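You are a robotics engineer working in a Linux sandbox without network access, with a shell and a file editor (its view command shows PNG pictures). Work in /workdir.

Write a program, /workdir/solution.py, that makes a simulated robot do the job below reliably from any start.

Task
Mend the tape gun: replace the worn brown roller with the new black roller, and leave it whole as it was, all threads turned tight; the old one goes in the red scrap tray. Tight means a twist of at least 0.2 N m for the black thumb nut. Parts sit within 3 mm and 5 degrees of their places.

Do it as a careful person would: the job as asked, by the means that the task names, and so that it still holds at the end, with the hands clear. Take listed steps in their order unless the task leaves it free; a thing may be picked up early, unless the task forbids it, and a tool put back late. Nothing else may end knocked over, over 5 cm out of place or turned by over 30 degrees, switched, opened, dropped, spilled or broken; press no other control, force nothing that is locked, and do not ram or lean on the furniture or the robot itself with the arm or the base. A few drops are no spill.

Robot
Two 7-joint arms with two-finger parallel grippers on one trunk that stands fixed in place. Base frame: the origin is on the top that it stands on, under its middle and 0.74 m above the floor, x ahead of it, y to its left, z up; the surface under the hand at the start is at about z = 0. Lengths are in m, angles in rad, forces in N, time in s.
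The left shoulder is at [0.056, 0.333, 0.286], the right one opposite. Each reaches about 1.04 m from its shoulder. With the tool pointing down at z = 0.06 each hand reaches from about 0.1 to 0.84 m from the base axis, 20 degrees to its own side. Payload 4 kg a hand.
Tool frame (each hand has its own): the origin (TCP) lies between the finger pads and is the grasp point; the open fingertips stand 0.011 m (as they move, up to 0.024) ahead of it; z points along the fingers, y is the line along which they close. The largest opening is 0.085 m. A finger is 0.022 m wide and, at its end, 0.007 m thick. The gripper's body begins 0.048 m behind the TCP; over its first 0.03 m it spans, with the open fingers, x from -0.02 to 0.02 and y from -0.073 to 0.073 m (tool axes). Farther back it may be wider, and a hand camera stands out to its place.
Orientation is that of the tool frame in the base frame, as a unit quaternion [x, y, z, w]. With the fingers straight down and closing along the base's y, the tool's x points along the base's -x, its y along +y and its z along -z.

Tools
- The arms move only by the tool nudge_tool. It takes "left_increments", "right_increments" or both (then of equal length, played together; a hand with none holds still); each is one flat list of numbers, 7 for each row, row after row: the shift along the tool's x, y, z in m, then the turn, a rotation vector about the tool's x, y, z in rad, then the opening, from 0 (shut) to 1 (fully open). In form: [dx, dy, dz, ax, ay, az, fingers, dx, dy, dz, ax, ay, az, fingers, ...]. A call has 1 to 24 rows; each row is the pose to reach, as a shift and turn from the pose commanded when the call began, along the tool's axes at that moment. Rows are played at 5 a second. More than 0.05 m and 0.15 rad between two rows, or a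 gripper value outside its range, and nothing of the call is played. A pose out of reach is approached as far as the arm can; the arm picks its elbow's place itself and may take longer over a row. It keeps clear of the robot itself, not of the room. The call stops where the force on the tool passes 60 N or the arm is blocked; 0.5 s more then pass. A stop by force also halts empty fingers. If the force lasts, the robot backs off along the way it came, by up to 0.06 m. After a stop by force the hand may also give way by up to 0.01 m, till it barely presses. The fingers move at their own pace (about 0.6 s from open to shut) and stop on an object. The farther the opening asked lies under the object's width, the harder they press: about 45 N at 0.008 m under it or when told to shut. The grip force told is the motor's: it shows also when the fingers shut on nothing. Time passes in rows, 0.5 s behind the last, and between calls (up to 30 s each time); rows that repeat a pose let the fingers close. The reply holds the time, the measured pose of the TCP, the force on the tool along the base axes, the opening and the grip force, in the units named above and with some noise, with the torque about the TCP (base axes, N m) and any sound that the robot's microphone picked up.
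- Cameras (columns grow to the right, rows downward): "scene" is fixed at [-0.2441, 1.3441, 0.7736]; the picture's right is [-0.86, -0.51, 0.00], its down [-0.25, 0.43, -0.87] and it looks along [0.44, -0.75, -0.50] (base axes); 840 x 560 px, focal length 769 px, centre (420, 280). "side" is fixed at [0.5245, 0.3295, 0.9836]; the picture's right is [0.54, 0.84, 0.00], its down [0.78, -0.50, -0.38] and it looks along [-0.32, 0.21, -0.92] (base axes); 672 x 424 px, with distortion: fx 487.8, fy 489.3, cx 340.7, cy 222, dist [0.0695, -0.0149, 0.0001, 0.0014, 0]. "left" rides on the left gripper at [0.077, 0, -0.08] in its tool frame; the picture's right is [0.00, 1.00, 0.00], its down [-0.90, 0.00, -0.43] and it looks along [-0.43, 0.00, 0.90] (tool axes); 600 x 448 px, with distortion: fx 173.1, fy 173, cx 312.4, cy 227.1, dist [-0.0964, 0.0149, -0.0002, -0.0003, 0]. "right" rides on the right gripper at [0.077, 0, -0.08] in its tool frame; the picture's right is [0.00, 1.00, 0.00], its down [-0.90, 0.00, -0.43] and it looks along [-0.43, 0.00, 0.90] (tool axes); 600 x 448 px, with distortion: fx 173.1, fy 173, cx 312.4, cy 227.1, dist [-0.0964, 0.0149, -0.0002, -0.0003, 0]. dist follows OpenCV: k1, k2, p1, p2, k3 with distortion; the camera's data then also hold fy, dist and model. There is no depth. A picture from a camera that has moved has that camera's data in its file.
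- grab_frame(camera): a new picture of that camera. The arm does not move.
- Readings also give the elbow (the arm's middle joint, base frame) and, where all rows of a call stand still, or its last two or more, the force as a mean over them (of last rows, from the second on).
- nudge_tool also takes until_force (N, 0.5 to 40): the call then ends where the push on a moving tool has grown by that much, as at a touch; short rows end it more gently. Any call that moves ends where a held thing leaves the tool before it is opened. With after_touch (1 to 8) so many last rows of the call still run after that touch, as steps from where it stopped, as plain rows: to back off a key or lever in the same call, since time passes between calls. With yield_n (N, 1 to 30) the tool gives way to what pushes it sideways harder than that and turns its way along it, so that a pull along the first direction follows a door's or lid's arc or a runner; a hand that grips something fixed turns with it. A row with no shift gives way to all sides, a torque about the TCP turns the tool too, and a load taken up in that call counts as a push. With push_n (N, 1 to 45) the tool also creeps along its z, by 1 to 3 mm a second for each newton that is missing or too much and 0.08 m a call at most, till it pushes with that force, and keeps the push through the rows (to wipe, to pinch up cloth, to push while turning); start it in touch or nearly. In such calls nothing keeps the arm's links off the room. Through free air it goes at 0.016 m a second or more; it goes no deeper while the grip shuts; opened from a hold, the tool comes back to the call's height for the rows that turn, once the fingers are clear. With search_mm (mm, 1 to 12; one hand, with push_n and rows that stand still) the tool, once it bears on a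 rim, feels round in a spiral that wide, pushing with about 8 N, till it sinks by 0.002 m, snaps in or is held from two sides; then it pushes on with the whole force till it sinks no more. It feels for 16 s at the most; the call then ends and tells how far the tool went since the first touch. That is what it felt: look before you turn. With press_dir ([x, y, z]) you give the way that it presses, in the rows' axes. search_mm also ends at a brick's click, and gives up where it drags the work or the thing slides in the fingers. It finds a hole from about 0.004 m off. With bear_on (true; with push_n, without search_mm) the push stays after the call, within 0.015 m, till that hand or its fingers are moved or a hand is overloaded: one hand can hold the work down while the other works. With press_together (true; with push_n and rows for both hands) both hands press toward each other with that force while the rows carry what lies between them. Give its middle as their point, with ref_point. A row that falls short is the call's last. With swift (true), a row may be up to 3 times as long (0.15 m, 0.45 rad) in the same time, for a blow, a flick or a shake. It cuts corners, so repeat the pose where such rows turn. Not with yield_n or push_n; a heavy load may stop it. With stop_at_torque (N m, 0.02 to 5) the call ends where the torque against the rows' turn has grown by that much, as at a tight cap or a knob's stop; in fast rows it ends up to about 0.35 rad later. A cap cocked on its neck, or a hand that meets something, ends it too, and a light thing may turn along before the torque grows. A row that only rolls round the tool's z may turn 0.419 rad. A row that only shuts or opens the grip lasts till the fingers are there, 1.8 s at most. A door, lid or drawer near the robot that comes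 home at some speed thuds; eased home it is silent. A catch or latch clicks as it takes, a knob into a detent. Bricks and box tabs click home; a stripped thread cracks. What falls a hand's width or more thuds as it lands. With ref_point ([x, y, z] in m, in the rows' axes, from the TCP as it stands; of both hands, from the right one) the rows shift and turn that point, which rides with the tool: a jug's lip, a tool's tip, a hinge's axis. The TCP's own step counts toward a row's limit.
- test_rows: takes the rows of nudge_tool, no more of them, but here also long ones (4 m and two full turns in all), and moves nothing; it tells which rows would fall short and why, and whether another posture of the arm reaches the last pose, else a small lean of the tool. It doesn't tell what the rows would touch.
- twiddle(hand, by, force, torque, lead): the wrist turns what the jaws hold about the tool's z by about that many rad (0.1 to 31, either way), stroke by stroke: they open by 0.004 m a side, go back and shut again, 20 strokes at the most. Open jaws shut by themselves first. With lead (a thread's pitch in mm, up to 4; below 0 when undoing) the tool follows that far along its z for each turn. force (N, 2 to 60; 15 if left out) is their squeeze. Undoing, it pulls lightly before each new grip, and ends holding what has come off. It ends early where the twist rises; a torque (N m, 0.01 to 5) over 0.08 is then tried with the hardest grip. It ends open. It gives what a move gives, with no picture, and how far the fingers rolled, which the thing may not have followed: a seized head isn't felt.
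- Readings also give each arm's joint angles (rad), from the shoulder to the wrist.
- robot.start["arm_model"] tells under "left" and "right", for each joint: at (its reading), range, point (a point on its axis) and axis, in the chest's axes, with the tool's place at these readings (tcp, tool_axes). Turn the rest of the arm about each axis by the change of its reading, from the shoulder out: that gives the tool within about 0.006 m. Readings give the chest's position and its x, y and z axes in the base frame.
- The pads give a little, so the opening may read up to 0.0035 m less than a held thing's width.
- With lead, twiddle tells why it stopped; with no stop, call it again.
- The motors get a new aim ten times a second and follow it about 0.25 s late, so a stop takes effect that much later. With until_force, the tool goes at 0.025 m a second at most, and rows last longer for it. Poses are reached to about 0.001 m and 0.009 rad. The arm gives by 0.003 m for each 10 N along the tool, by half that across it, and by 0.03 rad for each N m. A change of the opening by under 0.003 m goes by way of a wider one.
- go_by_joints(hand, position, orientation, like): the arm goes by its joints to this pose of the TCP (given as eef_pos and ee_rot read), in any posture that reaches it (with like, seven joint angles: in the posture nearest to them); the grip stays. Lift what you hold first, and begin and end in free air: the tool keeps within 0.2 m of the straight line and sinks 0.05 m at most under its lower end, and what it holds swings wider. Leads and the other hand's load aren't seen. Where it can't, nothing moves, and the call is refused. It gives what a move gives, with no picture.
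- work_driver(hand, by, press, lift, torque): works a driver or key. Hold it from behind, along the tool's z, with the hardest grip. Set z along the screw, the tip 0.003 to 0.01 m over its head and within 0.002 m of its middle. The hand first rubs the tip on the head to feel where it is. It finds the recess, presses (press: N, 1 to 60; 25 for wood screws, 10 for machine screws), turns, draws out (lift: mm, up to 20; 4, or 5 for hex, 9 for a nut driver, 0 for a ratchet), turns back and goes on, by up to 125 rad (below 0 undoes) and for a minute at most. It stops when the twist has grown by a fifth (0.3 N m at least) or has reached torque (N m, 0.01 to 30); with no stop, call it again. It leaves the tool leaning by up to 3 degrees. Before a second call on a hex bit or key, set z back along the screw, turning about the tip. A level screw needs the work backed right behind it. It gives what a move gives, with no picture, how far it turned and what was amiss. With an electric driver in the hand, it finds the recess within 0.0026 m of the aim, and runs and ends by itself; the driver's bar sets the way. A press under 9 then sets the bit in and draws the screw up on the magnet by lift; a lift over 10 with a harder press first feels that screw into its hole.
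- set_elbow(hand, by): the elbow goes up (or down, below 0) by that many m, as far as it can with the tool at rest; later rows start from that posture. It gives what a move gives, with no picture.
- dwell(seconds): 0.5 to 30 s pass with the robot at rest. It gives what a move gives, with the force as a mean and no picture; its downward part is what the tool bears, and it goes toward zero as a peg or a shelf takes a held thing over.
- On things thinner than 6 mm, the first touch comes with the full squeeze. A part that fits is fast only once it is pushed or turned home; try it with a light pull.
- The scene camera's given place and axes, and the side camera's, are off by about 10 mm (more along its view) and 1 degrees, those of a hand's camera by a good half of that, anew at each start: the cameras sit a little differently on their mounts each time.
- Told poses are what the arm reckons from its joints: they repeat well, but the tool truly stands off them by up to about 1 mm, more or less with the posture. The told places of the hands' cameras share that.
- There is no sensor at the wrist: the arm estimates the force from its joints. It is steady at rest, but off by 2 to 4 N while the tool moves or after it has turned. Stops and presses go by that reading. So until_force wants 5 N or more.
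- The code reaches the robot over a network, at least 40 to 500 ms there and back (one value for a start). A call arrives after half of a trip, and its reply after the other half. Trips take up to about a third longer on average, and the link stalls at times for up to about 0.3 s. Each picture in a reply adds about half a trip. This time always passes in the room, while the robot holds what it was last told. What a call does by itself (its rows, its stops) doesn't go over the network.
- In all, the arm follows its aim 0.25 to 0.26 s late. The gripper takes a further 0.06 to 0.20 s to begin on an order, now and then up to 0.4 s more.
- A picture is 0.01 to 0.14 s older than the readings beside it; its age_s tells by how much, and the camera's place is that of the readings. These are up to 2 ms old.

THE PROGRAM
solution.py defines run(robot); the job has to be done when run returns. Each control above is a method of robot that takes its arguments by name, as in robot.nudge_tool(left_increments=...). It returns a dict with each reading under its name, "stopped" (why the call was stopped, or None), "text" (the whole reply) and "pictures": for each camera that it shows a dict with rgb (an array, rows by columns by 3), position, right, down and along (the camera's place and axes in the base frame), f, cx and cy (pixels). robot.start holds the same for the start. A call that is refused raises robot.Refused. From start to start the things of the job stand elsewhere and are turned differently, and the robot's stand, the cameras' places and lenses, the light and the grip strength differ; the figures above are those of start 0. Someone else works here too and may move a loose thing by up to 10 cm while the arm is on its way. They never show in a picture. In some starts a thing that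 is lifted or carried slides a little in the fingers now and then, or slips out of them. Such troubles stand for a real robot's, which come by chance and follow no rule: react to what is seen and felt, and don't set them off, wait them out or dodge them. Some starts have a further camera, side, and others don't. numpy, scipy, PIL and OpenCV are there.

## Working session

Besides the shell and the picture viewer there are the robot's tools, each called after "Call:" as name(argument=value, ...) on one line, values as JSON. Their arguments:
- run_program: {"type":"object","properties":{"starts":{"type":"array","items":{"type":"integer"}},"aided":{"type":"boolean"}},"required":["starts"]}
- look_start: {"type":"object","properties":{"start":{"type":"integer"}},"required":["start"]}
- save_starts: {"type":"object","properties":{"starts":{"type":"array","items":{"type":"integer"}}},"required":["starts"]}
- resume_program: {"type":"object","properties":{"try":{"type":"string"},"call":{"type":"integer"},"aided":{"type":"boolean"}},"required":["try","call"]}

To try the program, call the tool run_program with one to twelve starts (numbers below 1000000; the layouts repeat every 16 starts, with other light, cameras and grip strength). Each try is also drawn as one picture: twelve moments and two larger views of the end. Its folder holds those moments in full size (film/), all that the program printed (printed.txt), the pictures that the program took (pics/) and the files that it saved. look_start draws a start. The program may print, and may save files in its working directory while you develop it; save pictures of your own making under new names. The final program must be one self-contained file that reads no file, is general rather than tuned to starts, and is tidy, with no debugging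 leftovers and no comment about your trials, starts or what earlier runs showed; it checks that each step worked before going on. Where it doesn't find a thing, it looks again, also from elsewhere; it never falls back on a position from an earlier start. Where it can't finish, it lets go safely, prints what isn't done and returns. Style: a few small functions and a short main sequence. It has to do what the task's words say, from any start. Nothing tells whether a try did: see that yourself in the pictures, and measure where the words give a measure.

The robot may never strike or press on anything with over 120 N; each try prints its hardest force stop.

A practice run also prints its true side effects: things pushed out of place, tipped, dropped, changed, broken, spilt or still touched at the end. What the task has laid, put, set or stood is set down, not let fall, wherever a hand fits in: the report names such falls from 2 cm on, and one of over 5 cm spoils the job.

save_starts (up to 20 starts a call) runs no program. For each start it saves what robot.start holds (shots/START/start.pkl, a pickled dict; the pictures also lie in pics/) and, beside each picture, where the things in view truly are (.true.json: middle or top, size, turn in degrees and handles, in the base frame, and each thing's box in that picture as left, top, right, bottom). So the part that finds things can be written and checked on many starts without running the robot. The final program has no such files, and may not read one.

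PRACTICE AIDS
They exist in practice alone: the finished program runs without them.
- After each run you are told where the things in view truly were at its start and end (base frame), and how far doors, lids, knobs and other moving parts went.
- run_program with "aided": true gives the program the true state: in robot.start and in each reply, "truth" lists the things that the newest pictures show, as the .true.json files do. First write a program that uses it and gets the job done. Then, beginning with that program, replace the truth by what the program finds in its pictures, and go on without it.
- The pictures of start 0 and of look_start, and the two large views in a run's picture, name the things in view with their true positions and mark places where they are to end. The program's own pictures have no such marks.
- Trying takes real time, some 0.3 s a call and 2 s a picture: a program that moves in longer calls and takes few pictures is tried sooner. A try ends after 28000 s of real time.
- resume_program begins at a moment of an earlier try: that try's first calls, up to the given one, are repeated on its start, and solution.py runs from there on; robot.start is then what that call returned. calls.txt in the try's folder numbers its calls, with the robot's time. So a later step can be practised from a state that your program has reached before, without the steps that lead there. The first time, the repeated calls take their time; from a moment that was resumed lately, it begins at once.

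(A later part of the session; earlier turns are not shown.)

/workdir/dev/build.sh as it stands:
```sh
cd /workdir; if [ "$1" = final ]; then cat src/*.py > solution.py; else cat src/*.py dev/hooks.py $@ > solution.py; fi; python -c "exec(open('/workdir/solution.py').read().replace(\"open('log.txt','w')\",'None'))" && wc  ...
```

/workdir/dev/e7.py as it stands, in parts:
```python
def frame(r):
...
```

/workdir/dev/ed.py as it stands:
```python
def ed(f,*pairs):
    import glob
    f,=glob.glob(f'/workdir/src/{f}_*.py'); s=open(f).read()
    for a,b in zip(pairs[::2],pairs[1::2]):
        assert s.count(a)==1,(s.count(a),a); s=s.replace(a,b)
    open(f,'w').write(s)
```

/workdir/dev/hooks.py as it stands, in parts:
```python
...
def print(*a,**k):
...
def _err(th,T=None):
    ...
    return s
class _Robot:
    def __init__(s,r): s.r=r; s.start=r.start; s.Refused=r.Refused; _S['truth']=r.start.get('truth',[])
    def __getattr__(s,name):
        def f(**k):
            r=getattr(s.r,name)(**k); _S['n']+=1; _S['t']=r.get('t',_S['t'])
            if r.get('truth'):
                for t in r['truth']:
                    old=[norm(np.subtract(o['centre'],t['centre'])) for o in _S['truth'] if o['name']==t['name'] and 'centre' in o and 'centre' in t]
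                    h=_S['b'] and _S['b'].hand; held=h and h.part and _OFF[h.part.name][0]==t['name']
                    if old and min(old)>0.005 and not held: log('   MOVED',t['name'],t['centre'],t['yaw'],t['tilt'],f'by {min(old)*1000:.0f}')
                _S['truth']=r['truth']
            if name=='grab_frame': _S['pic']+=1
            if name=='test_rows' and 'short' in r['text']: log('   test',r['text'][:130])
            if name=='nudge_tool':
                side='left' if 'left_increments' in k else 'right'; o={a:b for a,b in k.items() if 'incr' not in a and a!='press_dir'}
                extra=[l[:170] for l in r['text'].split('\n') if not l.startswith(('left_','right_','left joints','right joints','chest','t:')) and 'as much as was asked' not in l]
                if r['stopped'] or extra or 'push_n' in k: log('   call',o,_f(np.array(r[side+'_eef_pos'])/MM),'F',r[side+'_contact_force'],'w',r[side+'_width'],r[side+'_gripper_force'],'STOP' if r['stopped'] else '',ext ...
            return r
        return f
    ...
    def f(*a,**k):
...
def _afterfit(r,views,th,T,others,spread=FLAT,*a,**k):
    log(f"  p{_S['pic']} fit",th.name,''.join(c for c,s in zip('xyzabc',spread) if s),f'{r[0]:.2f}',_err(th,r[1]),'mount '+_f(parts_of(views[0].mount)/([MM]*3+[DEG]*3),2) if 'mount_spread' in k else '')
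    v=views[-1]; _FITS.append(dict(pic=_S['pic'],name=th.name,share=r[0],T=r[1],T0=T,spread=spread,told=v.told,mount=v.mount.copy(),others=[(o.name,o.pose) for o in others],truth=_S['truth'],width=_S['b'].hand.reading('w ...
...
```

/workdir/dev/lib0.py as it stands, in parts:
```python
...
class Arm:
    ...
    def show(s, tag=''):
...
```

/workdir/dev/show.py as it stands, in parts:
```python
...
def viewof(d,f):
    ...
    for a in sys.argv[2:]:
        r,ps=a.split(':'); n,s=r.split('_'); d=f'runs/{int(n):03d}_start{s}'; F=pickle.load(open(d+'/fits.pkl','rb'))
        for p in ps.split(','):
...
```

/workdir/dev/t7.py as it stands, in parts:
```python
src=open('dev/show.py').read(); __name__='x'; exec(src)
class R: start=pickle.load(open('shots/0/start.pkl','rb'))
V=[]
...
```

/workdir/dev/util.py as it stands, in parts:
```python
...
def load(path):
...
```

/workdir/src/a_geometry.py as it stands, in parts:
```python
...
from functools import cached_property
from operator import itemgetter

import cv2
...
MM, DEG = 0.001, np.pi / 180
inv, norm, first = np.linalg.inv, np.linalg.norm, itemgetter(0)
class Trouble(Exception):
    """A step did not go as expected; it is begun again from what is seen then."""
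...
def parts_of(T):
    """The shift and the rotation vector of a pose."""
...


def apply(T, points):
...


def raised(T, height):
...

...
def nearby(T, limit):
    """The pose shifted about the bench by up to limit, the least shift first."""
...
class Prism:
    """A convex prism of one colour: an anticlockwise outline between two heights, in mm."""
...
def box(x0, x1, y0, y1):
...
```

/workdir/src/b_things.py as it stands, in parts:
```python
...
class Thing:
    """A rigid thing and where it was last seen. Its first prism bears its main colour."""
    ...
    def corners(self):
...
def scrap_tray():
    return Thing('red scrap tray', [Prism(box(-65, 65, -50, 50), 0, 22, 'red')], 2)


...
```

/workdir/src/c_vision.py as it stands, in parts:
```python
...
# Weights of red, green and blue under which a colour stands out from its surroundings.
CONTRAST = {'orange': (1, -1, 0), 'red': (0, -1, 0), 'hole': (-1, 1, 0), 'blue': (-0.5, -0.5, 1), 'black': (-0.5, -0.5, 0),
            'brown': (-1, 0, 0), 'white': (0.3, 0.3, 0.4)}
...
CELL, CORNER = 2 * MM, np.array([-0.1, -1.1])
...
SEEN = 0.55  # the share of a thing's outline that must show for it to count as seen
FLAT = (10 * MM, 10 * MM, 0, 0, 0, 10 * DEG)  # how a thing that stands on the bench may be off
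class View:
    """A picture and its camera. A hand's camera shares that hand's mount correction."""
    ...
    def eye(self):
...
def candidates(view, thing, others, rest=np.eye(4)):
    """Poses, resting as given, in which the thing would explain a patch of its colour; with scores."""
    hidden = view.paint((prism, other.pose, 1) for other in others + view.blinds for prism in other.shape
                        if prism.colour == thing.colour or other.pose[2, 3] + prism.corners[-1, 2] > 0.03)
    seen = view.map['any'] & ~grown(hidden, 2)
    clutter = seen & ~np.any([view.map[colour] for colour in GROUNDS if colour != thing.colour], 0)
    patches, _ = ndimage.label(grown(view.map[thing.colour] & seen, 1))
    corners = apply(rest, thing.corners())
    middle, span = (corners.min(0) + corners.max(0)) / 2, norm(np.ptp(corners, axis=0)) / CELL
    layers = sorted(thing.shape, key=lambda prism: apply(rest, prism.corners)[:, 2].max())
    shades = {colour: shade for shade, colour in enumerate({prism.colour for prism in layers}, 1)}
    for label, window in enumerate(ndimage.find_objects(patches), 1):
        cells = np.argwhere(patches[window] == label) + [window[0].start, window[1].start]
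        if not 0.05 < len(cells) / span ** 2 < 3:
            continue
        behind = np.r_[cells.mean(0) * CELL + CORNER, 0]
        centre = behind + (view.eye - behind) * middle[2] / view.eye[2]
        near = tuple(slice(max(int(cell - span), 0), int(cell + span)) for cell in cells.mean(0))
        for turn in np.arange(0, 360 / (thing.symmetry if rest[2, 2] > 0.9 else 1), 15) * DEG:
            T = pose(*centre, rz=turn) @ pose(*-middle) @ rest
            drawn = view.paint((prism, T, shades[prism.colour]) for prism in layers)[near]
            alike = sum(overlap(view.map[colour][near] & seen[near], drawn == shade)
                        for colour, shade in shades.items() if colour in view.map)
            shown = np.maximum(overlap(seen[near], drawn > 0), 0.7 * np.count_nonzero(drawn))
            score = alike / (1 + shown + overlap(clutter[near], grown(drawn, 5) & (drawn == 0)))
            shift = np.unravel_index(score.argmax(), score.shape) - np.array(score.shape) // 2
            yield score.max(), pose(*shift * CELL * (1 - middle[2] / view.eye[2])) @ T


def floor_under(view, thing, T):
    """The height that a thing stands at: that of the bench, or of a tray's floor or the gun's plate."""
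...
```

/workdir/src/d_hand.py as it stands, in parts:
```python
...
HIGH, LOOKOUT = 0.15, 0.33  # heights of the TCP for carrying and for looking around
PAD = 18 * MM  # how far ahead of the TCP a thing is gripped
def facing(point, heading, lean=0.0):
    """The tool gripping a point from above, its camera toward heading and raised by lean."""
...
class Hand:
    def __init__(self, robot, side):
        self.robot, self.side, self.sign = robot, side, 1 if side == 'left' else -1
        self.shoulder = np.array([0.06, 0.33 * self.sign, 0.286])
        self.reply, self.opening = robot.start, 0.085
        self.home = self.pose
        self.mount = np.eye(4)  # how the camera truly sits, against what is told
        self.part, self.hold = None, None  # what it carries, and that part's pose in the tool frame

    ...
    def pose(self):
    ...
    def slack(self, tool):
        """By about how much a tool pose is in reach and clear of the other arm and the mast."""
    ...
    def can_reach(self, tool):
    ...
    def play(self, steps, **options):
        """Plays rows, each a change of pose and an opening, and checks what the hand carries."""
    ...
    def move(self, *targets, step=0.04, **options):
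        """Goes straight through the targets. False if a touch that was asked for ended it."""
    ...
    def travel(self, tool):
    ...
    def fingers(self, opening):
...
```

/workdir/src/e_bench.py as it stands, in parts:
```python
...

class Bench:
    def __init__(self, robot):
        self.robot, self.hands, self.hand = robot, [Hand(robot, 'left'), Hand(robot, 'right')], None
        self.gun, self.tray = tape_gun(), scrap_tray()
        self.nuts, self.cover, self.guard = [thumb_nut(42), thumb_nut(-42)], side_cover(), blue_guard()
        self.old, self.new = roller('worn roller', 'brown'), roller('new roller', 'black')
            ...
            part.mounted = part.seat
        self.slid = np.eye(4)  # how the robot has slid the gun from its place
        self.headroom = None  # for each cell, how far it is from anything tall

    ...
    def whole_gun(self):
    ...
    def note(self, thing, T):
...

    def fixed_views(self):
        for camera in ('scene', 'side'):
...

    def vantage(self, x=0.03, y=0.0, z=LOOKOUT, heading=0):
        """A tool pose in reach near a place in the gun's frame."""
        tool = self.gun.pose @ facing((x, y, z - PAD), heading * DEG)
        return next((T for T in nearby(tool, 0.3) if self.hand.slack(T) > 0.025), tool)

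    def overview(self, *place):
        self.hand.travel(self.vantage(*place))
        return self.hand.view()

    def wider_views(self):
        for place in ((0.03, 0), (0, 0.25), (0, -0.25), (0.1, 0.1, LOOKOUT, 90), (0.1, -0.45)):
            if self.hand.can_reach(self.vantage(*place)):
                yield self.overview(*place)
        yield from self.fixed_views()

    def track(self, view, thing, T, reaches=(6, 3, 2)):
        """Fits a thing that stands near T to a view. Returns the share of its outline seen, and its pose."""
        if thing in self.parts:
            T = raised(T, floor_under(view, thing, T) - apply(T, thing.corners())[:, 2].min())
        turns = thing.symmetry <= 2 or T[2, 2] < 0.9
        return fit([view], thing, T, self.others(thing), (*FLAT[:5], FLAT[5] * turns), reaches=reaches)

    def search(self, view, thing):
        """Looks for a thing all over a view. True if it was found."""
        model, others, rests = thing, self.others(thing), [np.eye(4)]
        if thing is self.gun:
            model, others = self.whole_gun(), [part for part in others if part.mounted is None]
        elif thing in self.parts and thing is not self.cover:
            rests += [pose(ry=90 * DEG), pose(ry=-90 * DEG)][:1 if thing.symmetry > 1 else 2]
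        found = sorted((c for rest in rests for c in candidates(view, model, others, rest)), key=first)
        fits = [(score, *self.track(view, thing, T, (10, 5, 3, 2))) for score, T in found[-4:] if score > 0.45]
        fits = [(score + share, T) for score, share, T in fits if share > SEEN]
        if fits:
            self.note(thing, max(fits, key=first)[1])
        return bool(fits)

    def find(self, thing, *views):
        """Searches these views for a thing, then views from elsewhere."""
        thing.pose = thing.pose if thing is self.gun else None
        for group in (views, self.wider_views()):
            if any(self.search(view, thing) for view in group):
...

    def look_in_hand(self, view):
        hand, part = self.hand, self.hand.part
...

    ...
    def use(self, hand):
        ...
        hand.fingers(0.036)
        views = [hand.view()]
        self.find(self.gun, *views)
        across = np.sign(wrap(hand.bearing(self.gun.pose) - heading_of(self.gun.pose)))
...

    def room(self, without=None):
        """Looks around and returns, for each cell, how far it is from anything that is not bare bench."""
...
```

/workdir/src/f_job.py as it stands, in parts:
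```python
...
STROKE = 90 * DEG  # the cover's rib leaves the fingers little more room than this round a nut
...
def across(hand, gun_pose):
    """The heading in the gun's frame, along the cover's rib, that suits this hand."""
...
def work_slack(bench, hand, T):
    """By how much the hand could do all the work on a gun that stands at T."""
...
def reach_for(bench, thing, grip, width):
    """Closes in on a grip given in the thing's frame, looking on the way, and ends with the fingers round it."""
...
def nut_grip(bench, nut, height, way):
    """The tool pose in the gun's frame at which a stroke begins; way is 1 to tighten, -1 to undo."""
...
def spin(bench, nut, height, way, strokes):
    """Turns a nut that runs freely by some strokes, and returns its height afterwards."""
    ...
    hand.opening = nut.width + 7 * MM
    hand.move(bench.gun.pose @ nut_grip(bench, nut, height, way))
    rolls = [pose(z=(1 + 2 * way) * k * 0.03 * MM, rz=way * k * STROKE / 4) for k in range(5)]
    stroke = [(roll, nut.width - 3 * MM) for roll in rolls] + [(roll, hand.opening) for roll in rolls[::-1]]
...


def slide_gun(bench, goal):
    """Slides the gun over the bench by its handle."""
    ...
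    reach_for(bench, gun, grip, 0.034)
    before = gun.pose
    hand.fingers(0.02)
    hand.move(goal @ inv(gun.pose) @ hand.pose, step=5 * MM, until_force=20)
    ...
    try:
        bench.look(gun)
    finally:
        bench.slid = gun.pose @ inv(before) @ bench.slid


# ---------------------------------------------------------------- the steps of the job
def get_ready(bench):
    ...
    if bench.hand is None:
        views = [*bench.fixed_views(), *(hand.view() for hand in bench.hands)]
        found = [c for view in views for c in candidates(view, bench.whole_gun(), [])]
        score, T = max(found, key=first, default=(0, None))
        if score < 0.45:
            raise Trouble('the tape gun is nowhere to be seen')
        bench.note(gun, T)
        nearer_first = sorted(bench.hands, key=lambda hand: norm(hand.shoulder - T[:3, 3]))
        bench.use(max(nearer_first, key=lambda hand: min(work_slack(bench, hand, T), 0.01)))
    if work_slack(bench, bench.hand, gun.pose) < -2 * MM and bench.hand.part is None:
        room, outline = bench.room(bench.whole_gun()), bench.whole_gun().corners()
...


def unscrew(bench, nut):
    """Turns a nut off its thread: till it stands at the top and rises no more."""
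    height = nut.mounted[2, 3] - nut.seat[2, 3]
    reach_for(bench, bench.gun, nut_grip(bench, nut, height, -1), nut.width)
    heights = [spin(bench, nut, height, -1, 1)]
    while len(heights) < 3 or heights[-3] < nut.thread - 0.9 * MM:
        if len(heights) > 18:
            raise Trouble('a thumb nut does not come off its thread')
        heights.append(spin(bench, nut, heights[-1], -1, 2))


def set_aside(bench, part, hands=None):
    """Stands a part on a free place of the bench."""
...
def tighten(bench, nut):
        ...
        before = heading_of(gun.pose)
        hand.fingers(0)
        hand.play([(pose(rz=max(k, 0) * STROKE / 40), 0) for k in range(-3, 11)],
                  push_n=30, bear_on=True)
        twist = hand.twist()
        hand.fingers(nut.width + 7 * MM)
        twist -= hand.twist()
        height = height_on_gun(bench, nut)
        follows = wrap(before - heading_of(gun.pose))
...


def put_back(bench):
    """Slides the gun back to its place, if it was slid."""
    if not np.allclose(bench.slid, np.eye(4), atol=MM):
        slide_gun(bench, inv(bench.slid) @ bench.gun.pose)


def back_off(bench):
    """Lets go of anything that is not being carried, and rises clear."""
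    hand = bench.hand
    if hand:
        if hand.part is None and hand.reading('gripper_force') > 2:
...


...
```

```bash
cd /workdir && python --version; for d in runs/014* runs/013*; do echo $d; grep "fit tape gun\|SPIN" $d/log.txt | grep -B2 -m1 SPIN | cut -c1-110; done; cat dev/e9.py 2>/dev/null | head -60; ls dev
```

```text
Python 3.13.15
runs/014_start11
[54 105s]   p22 fit tape gun xyc 0.99 (212.7 121.9 0.0) -0.8d tilt 0.0 err (-0.6 -1.0 0.0) true -1d 0 
[59 113s]   p23 fit tape gun xyc 0.99 (213.5 121.2 0.0) -0.5d tilt 0.0 err (0.4 -1.4 0.0) true 0d 0 
[59 113s]   SPIN (-1, 1) h 0.89 nut in tool (-0.7 1.6 16.4)
runs/014_start14
[42 98s]   p16 fit tape gun xyc 0.98 (164.7 145.0 0.0) -1.4d tilt 0.0 err (0.1 -0.5 0.0) true -1d 0 
[47 107s]   p17 fit tape gun xyc 0.89 (164.9 145.0 0.0) -0.9d tilt 0.0 err (-0.4 -1.0 0.0) true 0d 0 
[47 107s]   SPIN (-1, 1) h 0.61 nut in tool (0.2 0.7 17.3)
runs/014_start3
[29 65s]   p12 fit tape gun xyc 0.98 (229.8 260.9 0.0) -4.7d tilt 0.0 err (0.3 -0.7 0.0) true -5d 0 
[34 73s]   p13 fit tape gun xyc 0.94 (232.2 260.0 0.0) -4.6d tilt 0.0 err (0.8 -0.5 0.0) true -4d 0 
[34 73s]   SPIN (-1, 1) h 0.56 nut in tool (1.2 2.4 16.5)
runs/014_start5
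[42 83s]   p16 fit tape gun xyc 0.98 (228.1 270.9 0.0) -0.5d tilt 0.0 err (-0.1 -0.7 0.0) true 0d 0 
[47 91s]   p17 fit tape gun xyc 0.96 (227.9 271.2 0.0) -0.2d tilt 0.0 err (0.9 -0.2 0.0) true 0d 0 
[47 91s]   SPIN (-1, 1) h 0.39 nut in tool (0.3 -0.5 16.8)
runs/014_start6
[29 60s]   p12 fit tape gun xyc 0.99 (330.2 224.8 0.0) -37.6d tilt 0.0 err (-0.2 -0.5 0.0) true -37d 0 
[34 68s]   p13 fit tape gun xyc 0.94 (329.3 223.6 0.0) -37.0d tilt 0.0 err (-0.4 -0.4 0.0) true -37d 0 
[34 68s]   SPIN (-1, 1) h 0.53 nut in tool (-1.6 0.9 17.6)
runs/014_start7
[42 97s]   p16 fit tape gun xyc 0.98 (201.3 185.4 0.0) -6.2d tilt 0.0 err (-0.1 -0.5 0.0) true -6d 0 
[47 106s]   p17 fit tape gun xyc 0.96 (201.1 185.6 0.0) -6.0d tilt 0.0 err (-0.1 -1.2 0.0) true -6d 0 
[47 106s]   SPIN (-1, 1) h 1.24 nut in tool (-0.0 0.5 17.6)
runs/013_start10
runs/013_start13
runs/013_start3
runs/013_start5
def run(robot):
    G,yaw=gunframe(robot.start); o=G(0,0,0)
    var={0.106:0,-0.076:1,0.123:2}[min((0.106,-0.076,0.123),key=lambda v:abs(v-o[1]))]
    A=Arm(robot,'right'); B=Arm(robot,'left')
    if var==1: B.move([0.45,0.35,0.38]); A.r=B.r
    def st(tag):
        r=A.r; n=sorted(truth(r,'black thumb nut'),key=lambda t:t['centre'][1])
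        extra=[l[:110] for l in r['text'].split('\n') if not l.startswith(('left','right_','right joints','chest','t:'))]
        log(tag,r['t'],'z',A.pos[2],'yaw',round(np.degrees(np.arctan2(-A.R[1,0], -A.R[0,0])),1),'F',A.force,'Tz',r['right_wrist_torque'][2],'w',A.width,r['right_gripper_force'],'gun',truth(r,'orange tape gun')[0]['yaw'],'nuts',[t['yaw'] for t in n],extra or '')
    def roll(deg,n=1,hold=0,**kw):
        A.rows([[0,0,0,0,0,np.radians(deg)*k/n,A.grip] for k in list(range(1,n+1))+[n]*hold],**kw)
    y=-0.042 if var==1 else 0.042
    A.move(G(0,y,0.2),down(yaw-np.radians(112.5)),w=0.034); A.move(G(0,y,0.1)); A.move(G(0,y,0.086),step=0.005,until_force=6); A.still(); st('open')
    A.fingers(0.02); st('grip')
    for k in range(5): roll(-0.5,hold=2); st('undo')
    roll(-40,8); st('undone')
    if var<2:
        roll(36,8,2); st('back')
        for k in range(10): roll(1.2,hold=2); st('tight')
        A.fingers(0.032); A.still(); st('open'); A.fingers(0.0); st('hard')
        A.move(A.cp-[0,0,0.005],step=0.002,hold=2); st('press')
        for k in range(8): roll(0.7,hold=2); st('tight')
        A.fingers(0.032); A.still(); st('open')
    else:
        A.fingers(0.0); st('hard')
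        roll(60,24,push_n=15,stop_at_torque=0.35); st('pt'); A.still(); st('rest')
        A.fingers(0.032); A.still(); st('open')
        A.r=robot.twiddle(hand='right',by=0.2,lead=1.0,torque=0.35); A.sync(); st('twiddle')
        A.fingers(0.0); st('hard')
        roll(20,24,push_n=35); st('max'); A.still(); st('rest')
        A.fingers(0.032); A.still(); st('open')
    A.move(G(0,y,0.15))
build.sh
common.py
e1.py
e10.py
e11.py
e2.py
e3.py
e4.py
e5.py
e6.py
e7.py
e8.py
e9.py
ed.py
fitgeo.py
fitgeo2.py
geo.py
gunposes.npy
hooks.py
lib0.py
mont.py
r1.py
refit.py
show.py
t1.py
t5.py
t6.py
t7.py
util.py
vis0.py
```

```bash
cd /workdir && python - <<'E'
exec(open('dev/ed.py').read())
ed('a',"from operator import itemgetter\n","from itertools import pairwise\nfrom operator import itemgetter\n")
ed('c',"'red': (0, -1, 0)","'red': (0.5, -1, 0)",
'''        for turn in np.arange(0, 360 / (thing.symmetry if rest[2, 2] > 0.9 else 1), 15) * DEG:
''','''        scored = []
        for turn in np.arange(0, 360 / (thing.symmetry if rest[2, 2] > 0.9 else 1), 15) * DEG:
''',
'''            yield score.max(), pose(*shift * CELL * (1 - middle[2] / view.eye[2])) @ T
''','''            scored.append((score.max(), pose(*shift * CELL * (1 - middle[2] / view.eye[2])) @ T))
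        yield from (found for found in sorted(scored, key=first)[-2:] if found[0] > 0.45)
''')
ed('b',"    return Thing('red scrap tray', [Prism(box(-65, 65, -50, 50), 0, 22, 'red')], 2)",
"""    half = np.array([(64, -44), (64, 44), (59, 49), (-59, 49)])
    return Thing('red scrap tray', [Prism(np.r_[half, -half], 0, 22, 'red')], 2)""")
s=open('src/e_bench.py').read()
a=s.index('    def fixed_views'); b=s.index('    def look_in_hand')
s=s[:a]+'''    def vantage(self, x=0.03, y=0.0, z=LOOKOUT, heading=0):
        """A tool pose in reach near a place in the gun's frame."""
        tool = self.gun.pose @ facing((x, y, z - PAD), heading * DEG)
        return next((T for T in nearby(tool, 0.3) if self.hand.slack(T) > 0.025), tool)

    def overview(self, *place):
        self.hand.travel(self.vantage(*place))
        return self.hand.view()

    def overviews(self, places=SEARCH_PLACES):
        return (self.overview(*place) for place in places if self.hand.can_reach(self.vantage(*place)))

    def search(self, views, thing):
        """Looks for a thing all over the last view; all the views must bear it out. True if found."""
        model, others, rests = thing, self.others(thing), [np.eye(4)]
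        if thing is self.gun:
            model, others = self.whole_gun(), [part for part in others if part.mounted is None]
        elif thing in self.parts and thing is not self.cover:
            rests += [pose(ry=90 * DEG), pose(ry=-90 * DEG)][:1 if thing.symmetry > 1 else 2]
        for rest in rests:
            fits = [(score, *track(views, model, T, others, (10, 5, 3, 2)))
                    for score, T in candidates(views[-1], model, others, rest)
                    if norm((T - self.gun.pose)[:3, 3]) < 0.55]
            fits = [(score + share, T) for score, share, T in fits if share > SEEN + 0.2 * (len(views) > 1)]
            if fits:
                self.note(thing, max(fits, key=first)[1])
                return True
        return False

    def find(self, thing):
        """Searches for a thing in pairs of views, from one place after another."""
        thing.pose = thing.pose if thing is self.gun else None
        if not any(self.search(pair, thing) for pair in pairwise(self.overviews())):
            raise Trouble(f'the {thing.name} is nowhere to be seen')

    def look(self, thing):
        """Measures a thing, and what the hand holds, from where the hand is. Returns the view."""
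        view, before = self.hand.view(), thing.pose
        if self.hand.part:
            self.look_in_hand(view)
        share, T = track([view], thing, before, self.others(thing))
        if share < SEEN or norm((T - before)[:3, 3]) > 15 * MM:
            self.find(thing)
            raise Trouble(f'the {thing.name} was not seen where it had been')
        self.note(thing, T)
        return view

'''+s[b:]
a=s.index("        views = [hand.view()]\n        self.find"); b=s.index('    def room')
s=s[:a]+'''        found = next((view for view in self.overviews() if self.search([view], self.gun)), None)
        if found is None or not self.calibrate([found]):
            hand.mount[:], self.hand = np.eye(4), None
            raise Trouble('the views of the tape gun do not agree')

    def calibrate(self, views):
        """Fits the gun's pose and the camera's mount to views from all round. True if they agree."""
        side, share = np.sign(across(self.hand, self.gun.pose)), 0
        for view in self.overviews(np.multiply(CALIBRATION_PLACES, (1, side, 1, side))):
            views.append(view)
            share, T = fit(views, self.whole_gun(), self.gun.pose, [], FLAT,
                           mount_spread=[5 * MM] * 3 + [0.6 * DEG] * 3, reaches=(12, 8, 4, 2))
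            self.note(self.gun, T)
        return len(views) > 3 and share > 0.78

'''+s[b:]
s=s.replace('''class Bench:''','''# Places to look from, in the gun's frame: x, y, the TCP's height and the camera's heading in degrees.
SEARCH_PLACES = ((0.03, -0.06), (0.03, 0.08), (0.03, 0.24), (0.12, 0.12, LOOKOUT, 90),
                 (0.12, -0.1, LOOKOUT, 60), (0.03, -0.25), (0.1, -0.42))
CALIBRATION_PLACES = ((0.08, -0.04, 0.28, 90), (0.02, 0.12, 0.22, 10), (0, -0.12, 0.17, 0),
                      (0.13, -0.02, HIGH, 90), (0.07, -0.03, HIGH, 140), (0, -0.02, HIGH, 90))


class Bench:''')
s=s.replace("        self.slid = np.eye(4)  # how the robot has slid the gun from its place\n","        self.place = None  # where the gun stood when it was first touched\n")
open('src/e_bench.py','w').write(s)
open('src/c_vision.py','a').write('''
def track(views, thing, T, others, reaches=(6, 3, 2)):
    """Fits a thing that stands near T. Returns the share of its outline that is seen, and its pose."""
    if isinstance(thing, Part):
        T = raised(T, floor_under(views[-1], thing, T) - apply(T, thing.corners())[:, 2].min())
    turns = thing.symmetry <= 2 or T[2, 2] < 0.9
    return fit(views, thing, T, others, (*FLAT[:5], FLAT[5] * turns), reaches=reaches)

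''')
ed('f','''    before = gun.pose
    hand.fingers(0.02)''','''    hand.fingers(0.02)''',
'''    try:
        bench.look(gun)
    finally:
        bench.slid = gun.pose @ inv(before) @ bench.slid
''','''    bench.look(gun)
''',
'''        views = [*bench.fixed_views(), *(hand.view() for hand in bench.hands)]
        found = [c for view in views for c in candidates(view, bench.whole_gun(), [])]
        score, T = max(found, key=first, default=(0, None))
        if score < 0.45:
            raise Trouble('the tape gun is nowhere to be seen')
''','''        views = [View(bench.robot.grab_frame(camera=camera)['pictures'][camera])
                 for camera in bench.robot.start['pictures'] if camera in ('scene', 'side')]
        views += [hand.view() for hand in bench.hands]
        found = [c for view in views for c in candidates(view, bench.whole_gun(), [])]
        if not found:
            raise Trouble('the tape gun is nowhere to be seen')
        _, T = max(found, key=first)
''',
'''    if work_slack(bench, bench.hand, gun.pose) < -2 * MM''','''    if bench.place is None:
        bench.place = gun.pose
    if work_slack(bench, bench.hand, gun.pose) < -2 * MM''',
'''    hand.move(bench.gun.pose @ nut_grip(bench, nut, height, way))
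    rolls''','''    tool = bench.gun.pose @ nut_grip(bench, nut, height, way)
    if norm((tool - hand.anchor)[:2, 3]) < 5 * MM:  # the fingers centre the nut; following it would walk the gun
        tool[:2, 3] = hand.anchor[:2, 3]
    hand.anchor = tool
    hand.move(tool)
    rolls''',
'''    """Turns a nut off its thread: till it stands at the top and rises no more."""
    height = nut.mounted[2, 3] - nut.seat[2, 3]
    reach_for(bench, bench.gun, nut_grip(bench, nut, height, -1), nut.width)
    heights = [spin(bench, nut, height, -1, 1)]
    while len(heights) < 3 or heights[-3] < nut.thread - 0.9 * MM:
        if len(heights) > 18:
            raise Trouble('a thumb nut does not come off its thread')
        heights.append(spin(bench, nut, heights[-1], -1, 2))
''','''    """Turns a nut up its thread and two turns beyond, and sets it aside."""
    if nut.mounted is not None:
        heights = [nut.mounted[2, 3] - nut.seat[2, 3]]
        reach_for(bench, bench.gun, nut_grip(bench, nut, heights[0], -1), nut.width)
        if heights[0] < 0.5 * MM:
            wrench(bench.hand, nut, -1)
        while sum(height > nut.thread - 0.5 * MM for height in heights) < 5:
            if len(heights) > 22:
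                raise Trouble('a thumb nut does not come off its thread')
            heights.append(spin(bench, nut, heights[-1], -1, 2))
    set_aside(bench, nut)
''',
'''def slide_gun(''','''def wrench(hand, nut, way):
    """Turns a nut by a quarter stroke, pressing the gun onto the bench. Returns the twist that it bore."""
    hand.fingers(0)
    hand.play([(pose(rz=way * max(k, 0) * STROKE / 40), 0) for k in range(-3, 11)], push_n=30, bear_on=True)
    twist = hand.twist()
    hand.fingers(nut.width + 7 * MM)
    return twist - hand.twist()


def slide_gun(''',
'''        hand.fingers(0)
        hand.play([(pose(rz=max(k, 0) * STROKE / 40), 0) for k in range(-3, 11)],
                  push_n=30, bear_on=True)
        twist = hand.twist()
        hand.fingers(nut.width + 7 * MM)
        twist -= hand.twist()
''','''        twist = wrench(hand, nut, 1)
''',
'''    """Slides the gun back to its place, if it was slid."""
    if not np.allclose(bench.slid, np.eye(4), atol=MM):
        slide_gun(bench, inv(bench.slid) @ bench.gun.pose)
''','''    """Slides the gun back to its place, if the work has shifted it."""
    shift = parts_of(inv(bench.place) @ bench.gun.pose)
    if norm(shift[:3]) > 15 * MM or abs(shift[5]) > 10 * DEG:
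        slide_gun(bench, bench.place)
''',
'''    back_off(bench)
    bench.hand.travel(bench.vantage())''','''    back_off(bench)
    if bench.hand:
        bench.hand.travel(bench.vantage())
''')
ed('d',"        self.home = self.pose\n","        self.home = self.anchor = self.pose  # where it began, and where it last turned a nut\n")
E
cat > dev/t6.py <<'E'
src=open('dev/show.py').read(); __name__='x'; exec(src)
h=open('dev/hooks.py').read(); _S={}; exec(h[h.index('_OFF='):h.index('class _Robot')])
class R: start=pickle.load(open('shots/0/start.pkl','rb'))
_fit=fit
def fit(v,th,*a,**k):
    r=_fit(v,th,*a,**k)
    if r[0]>0.3: print('   ',th.name,f'{r[0]:.2f}',_err(th,r[1]))
    return r
for d in sys.argv[1:]:
    F=pickle.load(open(d+'/fits.pkl','rb')); C=[f for f in F if f['calib']]; c=C[-1]; m=c['mount']
    V=[viewof(d,dict(f,mount=m)) for f in (C[0],F[0])]; b=Bench(R); b.note(b.gun,c['T']); _S['truth']=F[0]['truth']
    for th in (b.tray,b.new): t=time.time(); print(d[-7:],th.name,b.search(V,th),round(time.time()-t,1))
    print(b.search([viewof(d,F[0])],b.gun))
E
python dev/t6.py runs/014*; sh dev/build.sh
```

```text
    red scrap tray 0.95 (287.6 -148.7 0.0) 122.1d tilt 0.0 err (-0.4 -1.7 0.0) true -58d 0
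    red scrap tray 0.96 (287.6 -148.7 0.0) 122.2d tilt 0.0 err (-0.4 -1.7 0.0) true -58d 0
start11 red scrap tray True 0.3
    new roller 1.00 (187.9 243.6 0.0) 0.0d tilt 0.0 err (-1.1 -0.4 0.0) true -141d 0
    new roller 0.71 (543.9 165.6 4.0) 0.0d tilt 0.0 err (354.9 -78.4 4.0) true -141d 0
start11 new roller True 0.1
    tape gun 0.89 (217.2 118.9 0.0) -1.2d tilt 0.0 err (3.7 -4.4 0.0) true -1d 0
    tape gun 0.90 (217.2 118.9 0.0) -1.2d tilt 0.0 err (3.6 -4.3 0.0) true -1d 0
    tape gun 0.83 (216.9 118.7 0.0) -1.0d tilt 0.0 err (3.5 -4.4 0.0) true -1d 0
    tape gun 0.90 (217.1 118.9 0.0) -1.2d tilt 0.0 err (3.6 -4.4 0.0) true -1d 0
True
    red scrap tray 1.00 (241.1 -77.5 0.0) 80.4d tilt 0.0 err (0.1 -1.5 0.0) true -100d 0
    red scrap tray 1.00 (241.1 -77.5 0.0) 80.5d tilt 0.0 err (0.1 -1.5 0.0) true -100d 0
start14 red scrap tray True 0.3
    new roller 1.00 (157.1 448.9 0.0) 0.0d tilt 0.0 err (0.1 -0.1 0.0) true -56d 0
start14 new roller True 0.1
    tape gun 0.83 (171.3 164.2 0.0) -1.0d tilt 0.0 err (6.8 -1.0 0.0) true 0d 0
    tape gun 0.82 (171.3 164.1 0.0) -1.0d tilt 0.0 err (6.9 -1.0 0.0) true 0d 0
    tape gun 0.83 (171.3 164.1 0.0) -1.0d tilt 0.0 err (6.9 -1.0 0.0) true 0d 0
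    tape gun 0.82 (171.3 164.2 0.0) -1.0d tilt 0.0 err (6.9 -0.9 0.0) true 0d 0
    tape gun 0.72 (171.2 163.6 0.0) -0.7d tilt 0.0 err (7.0 -1.2 0.0) true 0d 0
True
    red scrap tray 1.00 (194.9 20.6 0.0) 94.7d tilt 0.0 err (-0.1 -1.4 0.0) true -86d 0
    red scrap tray 0.99 (194.9 20.6 0.0) 94.7d tilt 0.0 err (-0.1 -1.4 0.0) true -86d 0
_start3 red scrap tray True 0.3
    new roller 0.49 (30.5 -19.9 0.0) 0.0d tilt 0.0 err (-244.5 -463.9 0.0) true -133d 0
    new roller 1.00 (275.9 443.2 0.0) 0.0d tilt 0.0 err (0.9 -0.8 0.0) true -133d 0
    new roller 1.00 (275.9 443.2 0.0) 0.0d tilt 0.0 err (0.9 -0.8 0.0) true -133d 0
_start3 new roller True 0.2
    tape gun 0.90 (235.7 261.0 0.0) -4.6d tilt 0.0 err (6.3 -0.5 0.0) true -5d 0
    tape gun 0.90 (235.7 261.0 0.0) -4.6d tilt 0.0 err (6.3 -0.5 0.0) true -5d 0
    tape gun 0.89 (235.7 261.0 0.0) -4.6d tilt 0.0 err (6.3 -0.5 0.0) true -5d 0
    tape gun 0.89 (235.7 261.0 0.0) -4.6d tilt 0.0 err (6.3 -0.5 0.0) true -5d 0
    tape gun 0.89 (235.7 261.0 0.0) -4.6d tilt 0.0 err (6.3 -0.5 0.0) true -5d 0
True
    red scrap tray 0.96 (179.8 2.8 0.0) 51.5d tilt 0.0 err (0.8 -1.2 0.0) true -129d 0
    red scrap tray 0.95 (179.8 2.8 0.0) 51.5d tilt 0.0 err (0.8 -1.2 0.0) true -129d 0
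_start5 red scrap tray True 0.3
    new roller 0.51 (35.3 -14.0 0.0) 0.0d tilt 0.0 err (-307.7 -406.0 0.0) true -18d 0
    new roller 1.00 (343.3 391.6 0.0) 0.0d tilt 0.0 err (0.3 -0.4 0.0) true -18d 0
_start5 new roller True 0.1
    tape gun 0.75 (187.5 270.8 0.0) 0.9d tilt 0.0 err (10.0 1.6 0.0) true 0d 0
    tape gun 0.74 (187.5 270.8 0.0) 0.9d tilt 0.0 err (10.0 1.5 0.0) true 0d 0
    tape gun 0.74 (187.5 270.8 0.0) 0.9d tilt 0.0 err (10.0 1.6 0.0) true 0d 0
    tape gun 0.75 (187.5 270.8 0.0) 0.9d tilt 0.0 err (10.0 1.6 0.0) true 0d 0
    tape gun 0.74 (187.5 270.8 0.0) 0.9d tilt 0.0 err (10.1 1.6 0.0) true 0d 0
    tape gun 0.74 (187.4 270.8 0.0) 0.9d tilt 0.0 err (10.0 1.6 0.0) true 0d 0
True
    red scrap tray 0.99 (107.7 94.6 0.0) 21.2d tilt 0.0 err (-1.3 -0.4 0.0) true -159d 0
    red scrap tray 0.98 (107.6 94.6 0.0) 21.2d tilt 0.0 err (-1.4 -0.4 0.0) true -159d 0
_start6 red scrap tray True 0.3
    new roller 0.41 (-13.6 -52.6 0.0) 0.0d tilt 0.0 err (-486.6 -518.6 0.0) true -71d 0
    new roller 1.00 (473.4 465.2 0.0) 0.0d tilt 0.0 err (0.4 -0.8 0.0) true -71d 0
    new roller 1.00 (473.4 465.2 0.0) 0.0d tilt 0.0 err (0.4 -0.8 0.0) true -71d 0
_start6 new roller True 0.2
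    tape gun 0.82 (327.4 221.2 0.0) -37.9d tilt 0.0 err (-3.2 -4.2 0.0) true -37d 0
    tape gun 0.81 (327.4 221.2 0.0) -37.9d tilt 0.0 err (-3.2 -4.2 0.0) true -37d 0
    tape gun 0.81 (327.4 221.3 0.0) -37.9d tilt 0.0 err (-3.2 -4.2 0.0) true -37d 0
    tape gun 0.81 (327.4 221.2 0.0) -37.9d tilt 0.0 err (-3.3 -4.3 0.0) true -37d 0
True
    red scrap tray 0.90 (218.9 -35.9 0.0) 85.5d tilt 0.0 err (-0.1 0.1 0.0) true -94d 0
    red scrap tray 0.90 (218.9 -35.9 0.0) 85.5d tilt 0.0 err (-0.1 0.1 0.0) true -94d 0
_start7 red scrap tray True 0.3
    new roller 1.00 (385.5 323.3 0.0) 0.0d tilt 0.0 err (-0.5 -0.7 0.0) true 98d 0
_start7 new roller True 0.1
    tape gun 0.84 (183.7 208.2 0.0) -5.4d tilt 0.0 err (2.8 3.0 0.0) true -5d 0
    tape gun 0.84 (183.7 208.3 0.0) -5.3d tilt 0.0 err (2.8 3.1 0.0) true -5d 0
    tape gun 0.84 (183.7 208.2 0.0) -5.3d tilt 0.0 err (2.8 3.0 0.0) true -5d 0
    tape gun 0.83 (183.7 208.2 0.0) -5.3d tilt 0.0 err (2.8 3.1 0.0) true -5d 0
True
1118 solution.py
```

```bash
cd /workdir && sed -i 's/SEEN + 0.2 \* (len(views) > 1)/SEEN + 0.25 * (len(views) > 1)/' src/e_bench.py && sh dev/build.sh && wc -l src/*
```

```text
1118 solution.py
  108 src/a_geometry.py
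   82 src/b_things.py
  210 src/c_vision.py
  116 src/d_hand.py
  132 src/e_bench.py
  407 src/f_job.py
 1055 total
```

Call:
run_program(starts=[0,2,4,6,8,12], aided=true)

```text
start 0: the program ran to its end; ended at 585 s after 339 calls; force stops 1, the hardest at 60 N; side effects: none; picture: runs/015_start0/film.png
truly, at the start (base frame, m): orange tape gun middle [0.279, 0.484, 0.036], turned 6.0 degrees; new black roller middle [0.384, 0.752, 0.023], turned -38.0 degrees; blue guard middle [0.203, 0.511, 0.029], turned 6.0 degrees; orange side cover middle [0.209, 0.505, 0.063], turned 6.0 degrees; black thumb nut middle [0.215, 0.548, 0.065], turned 6.0 degrees; black thumb nut middle [0.225, 0.465, 0.065], turned 6.0 degrees; worn brown roller middle [0.194, 0.502, 0.027], turned 6.0 degrees; red scrap tray top [0.256, 0.27, 0.004], turned -102.0 degrees; green spares tray middle [0.245, 0.718, 0.011], turned -104.0 degrees; thermal printer middle [0.31, -0.075, 0.068], turned -90.0 degrees; red scrap tray middle [0.256, 0.27, 0.011], turned -102.0 degrees
truly, at the end (base frame, m): orange tape gun middle [0.313, 0.498, 0.036], turned 24.0 degrees; new black roller middle [0.384, 0.752, 0.023], turned -38.0 degrees; blue guard middle [0.232, 0.502, 0.029], turned 24.0 degrees; orange side cover middle [0.239, 0.498, 0.063], turned 24.0 degrees; black thumb nut middle [0.116, 0.589, 0.007], turned 95.0 degrees; black thumb nut middle [0.349, 0.677, 0.007], turned 173.0 degrees; worn brown roller middle [0.227, 0.489, 0.027], turned 24.0 degrees; red scrap tray top [0.256, 0.27, 0.004], turned -102.0 degrees; small computer middle [0.295, -0.4, 0.036], turned -90.0 degrees; thermal printer middle [0.31, -0.075, 0.068], turned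 -90.0 degrees; green spares tray middle [0.245, 0.718, 0.011], turned -104.0 degrees; tape gun leaflet middle [0.576, 0.409, 0.133], turned -105.0 degrees; red scrap tray middle [0.256, 0.27, 0.011], turned -102.0 degrees; postal scale middle [0.3, -0.565, 0.04], turned -90.0 degrees
unscrew: the hand was stopped while it turned a thumb nut
unscrew: the tape gun was not seen where it had been
unscrew: the left hand did not get where it was sent
unscrew: the left hand did not get where it was sent
set_aside: the fingers met something at the tape gun
set_aside: the fingers met something at the tape gun
set_aside: the fingers met something at the tape gun
set_aside: the fingers met something at the tape gun
set_aside: the fingers met something at the tape gun
set_aside: the fingers met something at the tape gun
Not done: 13

start 2: the program ran to its end; ended at 396 s after 207 calls; force stops 0; side effects: none; picture: runs/015_start2/film.png
truly, at the start (base frame, m): orange tape gun middle [0.19, 0.078, 0.036], turned -5.0 degrees; new black roller middle [0.144, 0.261, 0.023], turned 107.0 degrees; blue guard middle [0.121, 0.119, 0.029], turned -5.0 degrees; orange side cover middle [0.125, 0.112, 0.063], turned -5.0 degrees; black thumb nut middle [0.14, 0.153, 0.065], turned -5.0 degrees; black thumb nut middle [0.133, 0.069, 0.065], turned -5.0 degrees; worn brown roller middle [0.11, 0.111, 0.027], turned -5.0 degrees; red scrap tray top [0.288, -0.172, 0.004], turned -88.0 degrees; tape gun leaflet middle [0.557, 0.091, 0.133], turned -84.0 degrees; red scrap tray middle [0.288, -0.172, 0.011], turned -88.0 degrees; green spares tray middle [0.264, 0.33, 0.011], turned -92.0 degrees
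truly, at the end (base frame, m): orange tape gun middle [0.199, 0.091, 0.036], turned 8.0 degrees; new black roller middle [0.144, 0.261, 0.023], turned 107.0 degrees; blue guard middle [0.122, 0.117, 0.029], turned 8.0 degrees; orange side cover middle [0.129, 0.11, 0.063], turned 8.0 degrees; black thumb nut middle [0.301, 0.021, 0.007], turned 7.0 degrees; black thumb nut middle [0.145, 0.071, 0.066], turned 74.0 degrees; worn brown roller middle [0.114, 0.107, 0.027], turned 10.0 degrees; red scrap tray top [0.288, -0.172, 0.004], turned -88.0 degrees; green spares tray middle [0.264, 0.33, 0.011], turned -92.0 degrees; red scrap tray middle [0.288, -0.172, 0.011], turned -88.0 degrees
unscrew: the right hand did not get where it was sent
unscrew: the right hand did not get where it was sent
unscrew: the right hand did not get where it was sent
unscrew: the right hand did not get where it was sent
unscrew: the right hand did not get where it was sent
unscrew: the right hand did not get where it was sent
unscrew: the right hand did not get where it was sent
Not done: 15

start 4: the program ran to its end; ended at 164 s after 98 calls; force stops 0; side effects: none; picture: runs/015_start4/film.png
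truly, at the start (base frame, m): orange tape gun middle [0.315, -0.115, 0.036], turned -10.0 degrees; new black roller middle [0.115, -0.055, 0.023], turned 86.0 degrees; blue guard middle [0.25, -0.067, 0.029], turned -10.0 degrees; orange side cover middle [0.254, -0.075, 0.063], turned -10.0 degrees; black thumb nut middle [0.272, -0.035, 0.065], turned -10.0 degrees; black thumb nut middle [0.257, -0.118, 0.065], turned -10.0 degrees; worn brown roller middle [0.239, -0.074, 0.027], turned -10.0 degrees; red scrap tray top [0.218, -0.354, 0.004], turned -63.0 degrees; tape gun leaflet middle [0.563, -0.115, 0.133], turned -86.0 degrees; thermal printer middle [0.31, -0.675, 0.068], turned -90.0 degrees; red scrap tray middle [0.218, -0.354, 0.011], turned -63.0 degrees
truly, at the end (base frame, m): orange tape gun middle [0.318, -0.112, 0.036], turned -9.0 degrees; new black roller middle [0.115, -0.055, 0.023], turned 86.0 degrees; blue guard middle [0.252, -0.066, 0.029], turned -9.0 degrees; orange side cover middle [0.256, -0.073, 0.063], turned -9.0 degrees; black thumb nut middle [0.274, -0.033, 0.066], turned 26.0 degrees; black thumb nut middle [0.26, -0.116, 0.065], turned -9.0 degrees; worn brown roller middle [0.241, -0.073, 0.027], turned -9.0 degrees; red scrap tray top [0.218, -0.354, 0.004], turned -63.0 degrees; tape gun leaflet middle [0.563, -0.115, 0.133], turned -86.0 degrees; green spares tray middle [0.21, 0.092, 0.011], turned -83.0 degrees; red scrap tray middle [0.218, -0.354, 0.011], turned -63.0 degrees
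unscrew: the right hand did not get where it was sent
unscrew: the right hand did not get where it was sent
unscrew: the right hand did not get where it was sent
unscrew: the right hand did not get where it was sent
unscrew: the right hand did not get where it was sent
unscrew: the right hand did not get where it was sent
Not done: 17

start 6: the program ran to its end; ended at 167 s after 97 calls; force stops 0; side effects: none; picture: runs/015_start6/film.png
truly, at the start (base frame, m): orange tape gun middle [0.357, 0.168, 0.036], turned -37.0 degrees; new black roller middle [0.473, 0.466, 0.023], turned -71.0 degrees; blue guard middle [0.322, 0.24, 0.029], turned -37.0 degrees; orange side cover middle [0.322, 0.232, 0.063], turned -37.0 degrees; black thumb nut middle [0.356, 0.259, 0.065], turned -37.0 degrees; black thumb nut middle [0.305, 0.192, 0.065], turned -37.0 degrees; worn brown roller middle [0.309, 0.239, 0.027], turned -37.0 degrees; red scrap tray top [0.109, 0.095, 0.004], turned -159.0 degrees; tape gun leaflet middle [0.534, -0.021, 0.133], turned -134.0 degrees; green spares tray middle [0.508, 0.379, 0.011], turned -145.0 degrees; red scrap tray middle [0.109, 0.095, 0.011], turned -159.0 degrees
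truly, at the end (base frame, m): orange tape gun middle [0.36, 0.164, 0.036], turned -37.0 degrees; new black roller middle [0.473, 0.466, 0.023], turned -71.0 degrees; blue guard middle [0.324, 0.235, 0.029], turned -37.0 degrees; orange side cover middle [0.324, 0.227, 0.063], turned -36.0 degrees; black thumb nut middle [0.358, 0.254, 0.066], turned 62.0 degrees; black thumb nut middle [0.308, 0.187, 0.065], turned -36.0 degrees; worn brown roller middle [0.311, 0.234, 0.027], turned -37.0 degrees; red scrap tray top [0.109, 0.095, 0.004], turned -159.0 degrees; tape gun leaflet middle [0.534, -0.021, 0.133], turned -134.0 degrees; green spares tray middle [0.508, 0.379, 0.011], turned -145.0 degrees; red scrap tray middle [0.109, 0.095, 0.011], turned -159.0 degrees
unscrew: the left hand did not get where it was sent
unscrew: the left hand did not get where it was sent
unscrew: the left hand did not get where it was sent
unscrew: the left hand did not get where it was sent
unscrew: the left hand did not get where it was sent
unscrew: the left hand did not get where it was sent
Not done: 17

start 8: the program ran to its end; ended at 585 s after 347 calls; force stops 0; side effects: none; picture: runs/015_start8/film.png
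truly, at the start (base frame, m): orange tape gun middle [0.247, 0.275, 0.036], turned 1.0 degrees; new black roller middle [0.268, 0.464, 0.027], turned 70.0 degrees; blue guard middle [0.174, 0.31, 0.029], turned 1.0 degrees; orange side cover middle [0.179, 0.303, 0.063], turned 1.0 degrees; black thumb nut middle [0.19, 0.346, 0.065], turned 1.0 degrees; black thumb nut middle [0.191, 0.262, 0.065], turned 1.0 degrees; worn brown roller middle [0.164, 0.301, 0.027], turned 1.0 degrees; red scrap tray top [0.214, 0.063, 0.004], turned -105.0 degrees; tape gun leaflet middle [0.575, 0.356, 0.133], turned -86.0 degrees; red scrap tray middle [0.214, 0.063, 0.011], turned -105.0 degrees; green spares tray middle [0.25, 0.492, 0.011], turned -105.0 degrees; thermal printer middle [0.31, -0.275, 0.068], turned -90.0 degrees
truly, at the end (base frame, m): orange tape gun middle [0.324, 0.291, 0.036], turned 45.0 degrees; new black roller middle [0.253, 0.478, 0.027], turned 62.0 degrees; blue guard middle [0.248, 0.265, 0.029], turned 45.0 degrees; orange side cover middle [0.256, 0.264, 0.063], turned 45.0 degrees; black thumb nut middle [0.253, 0.19, 0.007], turned 155.0 degrees; black thumb nut middle [0.333, 0.116, 0.007], turned -84.0 degrees; worn brown roller middle [0.247, 0.252, 0.027], turned 46.0 degrees; red scrap tray top [0.214, 0.063, 0.004], turned -105.0 degrees; red scrap tray middle [0.214, 0.063, 0.011], turned -105.0 degrees; tape gun leaflet middle [0.575, 0.356, 0.133], turned -86.0 degrees; green spares tray middle [0.24, 0.507, 0.011], turned -114.0 degrees
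set_aside: the thumb nut was not seen where it had been
unscrew: the right hand did not get where it was sent
unscrew: the tape gun was not seen where it had been
set_aside: the fingers met something at the tape gun
set_aside: the fingers met something at the tape gun
set_aside: the fingers met something at the tape gun
set_aside: the fingers met something at the tape gun
set_aside: the fingers met something at the tape gun
set_aside: the fingers met something at the tape gun
Not done: 13

start 12: the program ran to its end; ended at 633 s after 363 calls; force stops 0; side effects: none; picture: runs/015_start12/film.png
truly, at the start (base frame, m): orange tape gun middle [0.312, 0.211, 0.036], turned -52.0 degrees; new black roller middle [0.334, 0.397, 0.023], turned 65.0 degrees; blue guard middle [0.296, 0.289, 0.029], turned -52.0 degrees; orange side cover middle [0.294, 0.281, 0.063], turned -52.0 degrees; black thumb nut middle [0.334, 0.298, 0.065], turned -52.0 degrees; black thumb nut middle [0.268, 0.247, 0.065], turned -52.0 degrees; worn brown roller middle [0.283, 0.292, 0.027], turned -52.0 degrees; red scrap tray top [0.138, 0.087, 0.004], turned -111.0 degrees; tape gun leaflet middle [0.566, 0.051, 0.133], turned -153.0 degrees; green spares tray middle [0.478, 0.371, 0.011], turned -151.0 degrees; red scrap tray middle [0.138, 0.087, 0.011], turned -111.0 degrees
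truly, at the end (base frame, m): orange tape gun middle [0.346, 0.214, 0.036], turned -27.0 degrees; new black roller middle [0.334, 0.397, 0.023], turned 65.0 degrees; blue guard middle [0.298, 0.278, 0.029], turned -27.0 degrees; orange side cover middle [0.299, 0.271, 0.063], turned -27.0 degrees; black thumb nut middle [0.245, 0.077, 0.007], turned 173.0 degrees; black thumb nut middle [0.188, 0.197, 0.007], turned 177.0 degrees; worn brown roller middle [0.285, 0.275, 0.027], turned -27.0 degrees; red scrap tray top [0.138, 0.087, 0.004], turned -111.0 degrees; tape gun leaflet middle [0.566, 0.051, 0.133], turned -153.0 degrees; red scrap tray middle [0.138, 0.087, 0.011], turned -111.0 degrees; green spares tray middle [0.48, 0.376, 0.011], turned -151.0 degrees
unscrew: the right hand did not get where it was sent
unscrew: the right hand did not get where it was sent
unscrew: the right hand did not get where it was sent
unscrew: the tape gun was not seen where it had been
unscrew: the right hand did not get where it was sent
unscrew: the right hand did not get where it was sent
set_aside: the fingers met something at the tape gun
set_aside: the fingers met something at the tape gun
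set_aside: the fingers met something at the tape gun
set_aside: the fingers met something at the tape gun
set_aside: the fingers met something at the tape gun
set_aside: the fingers met something at the tape gun
Not done: 13
```

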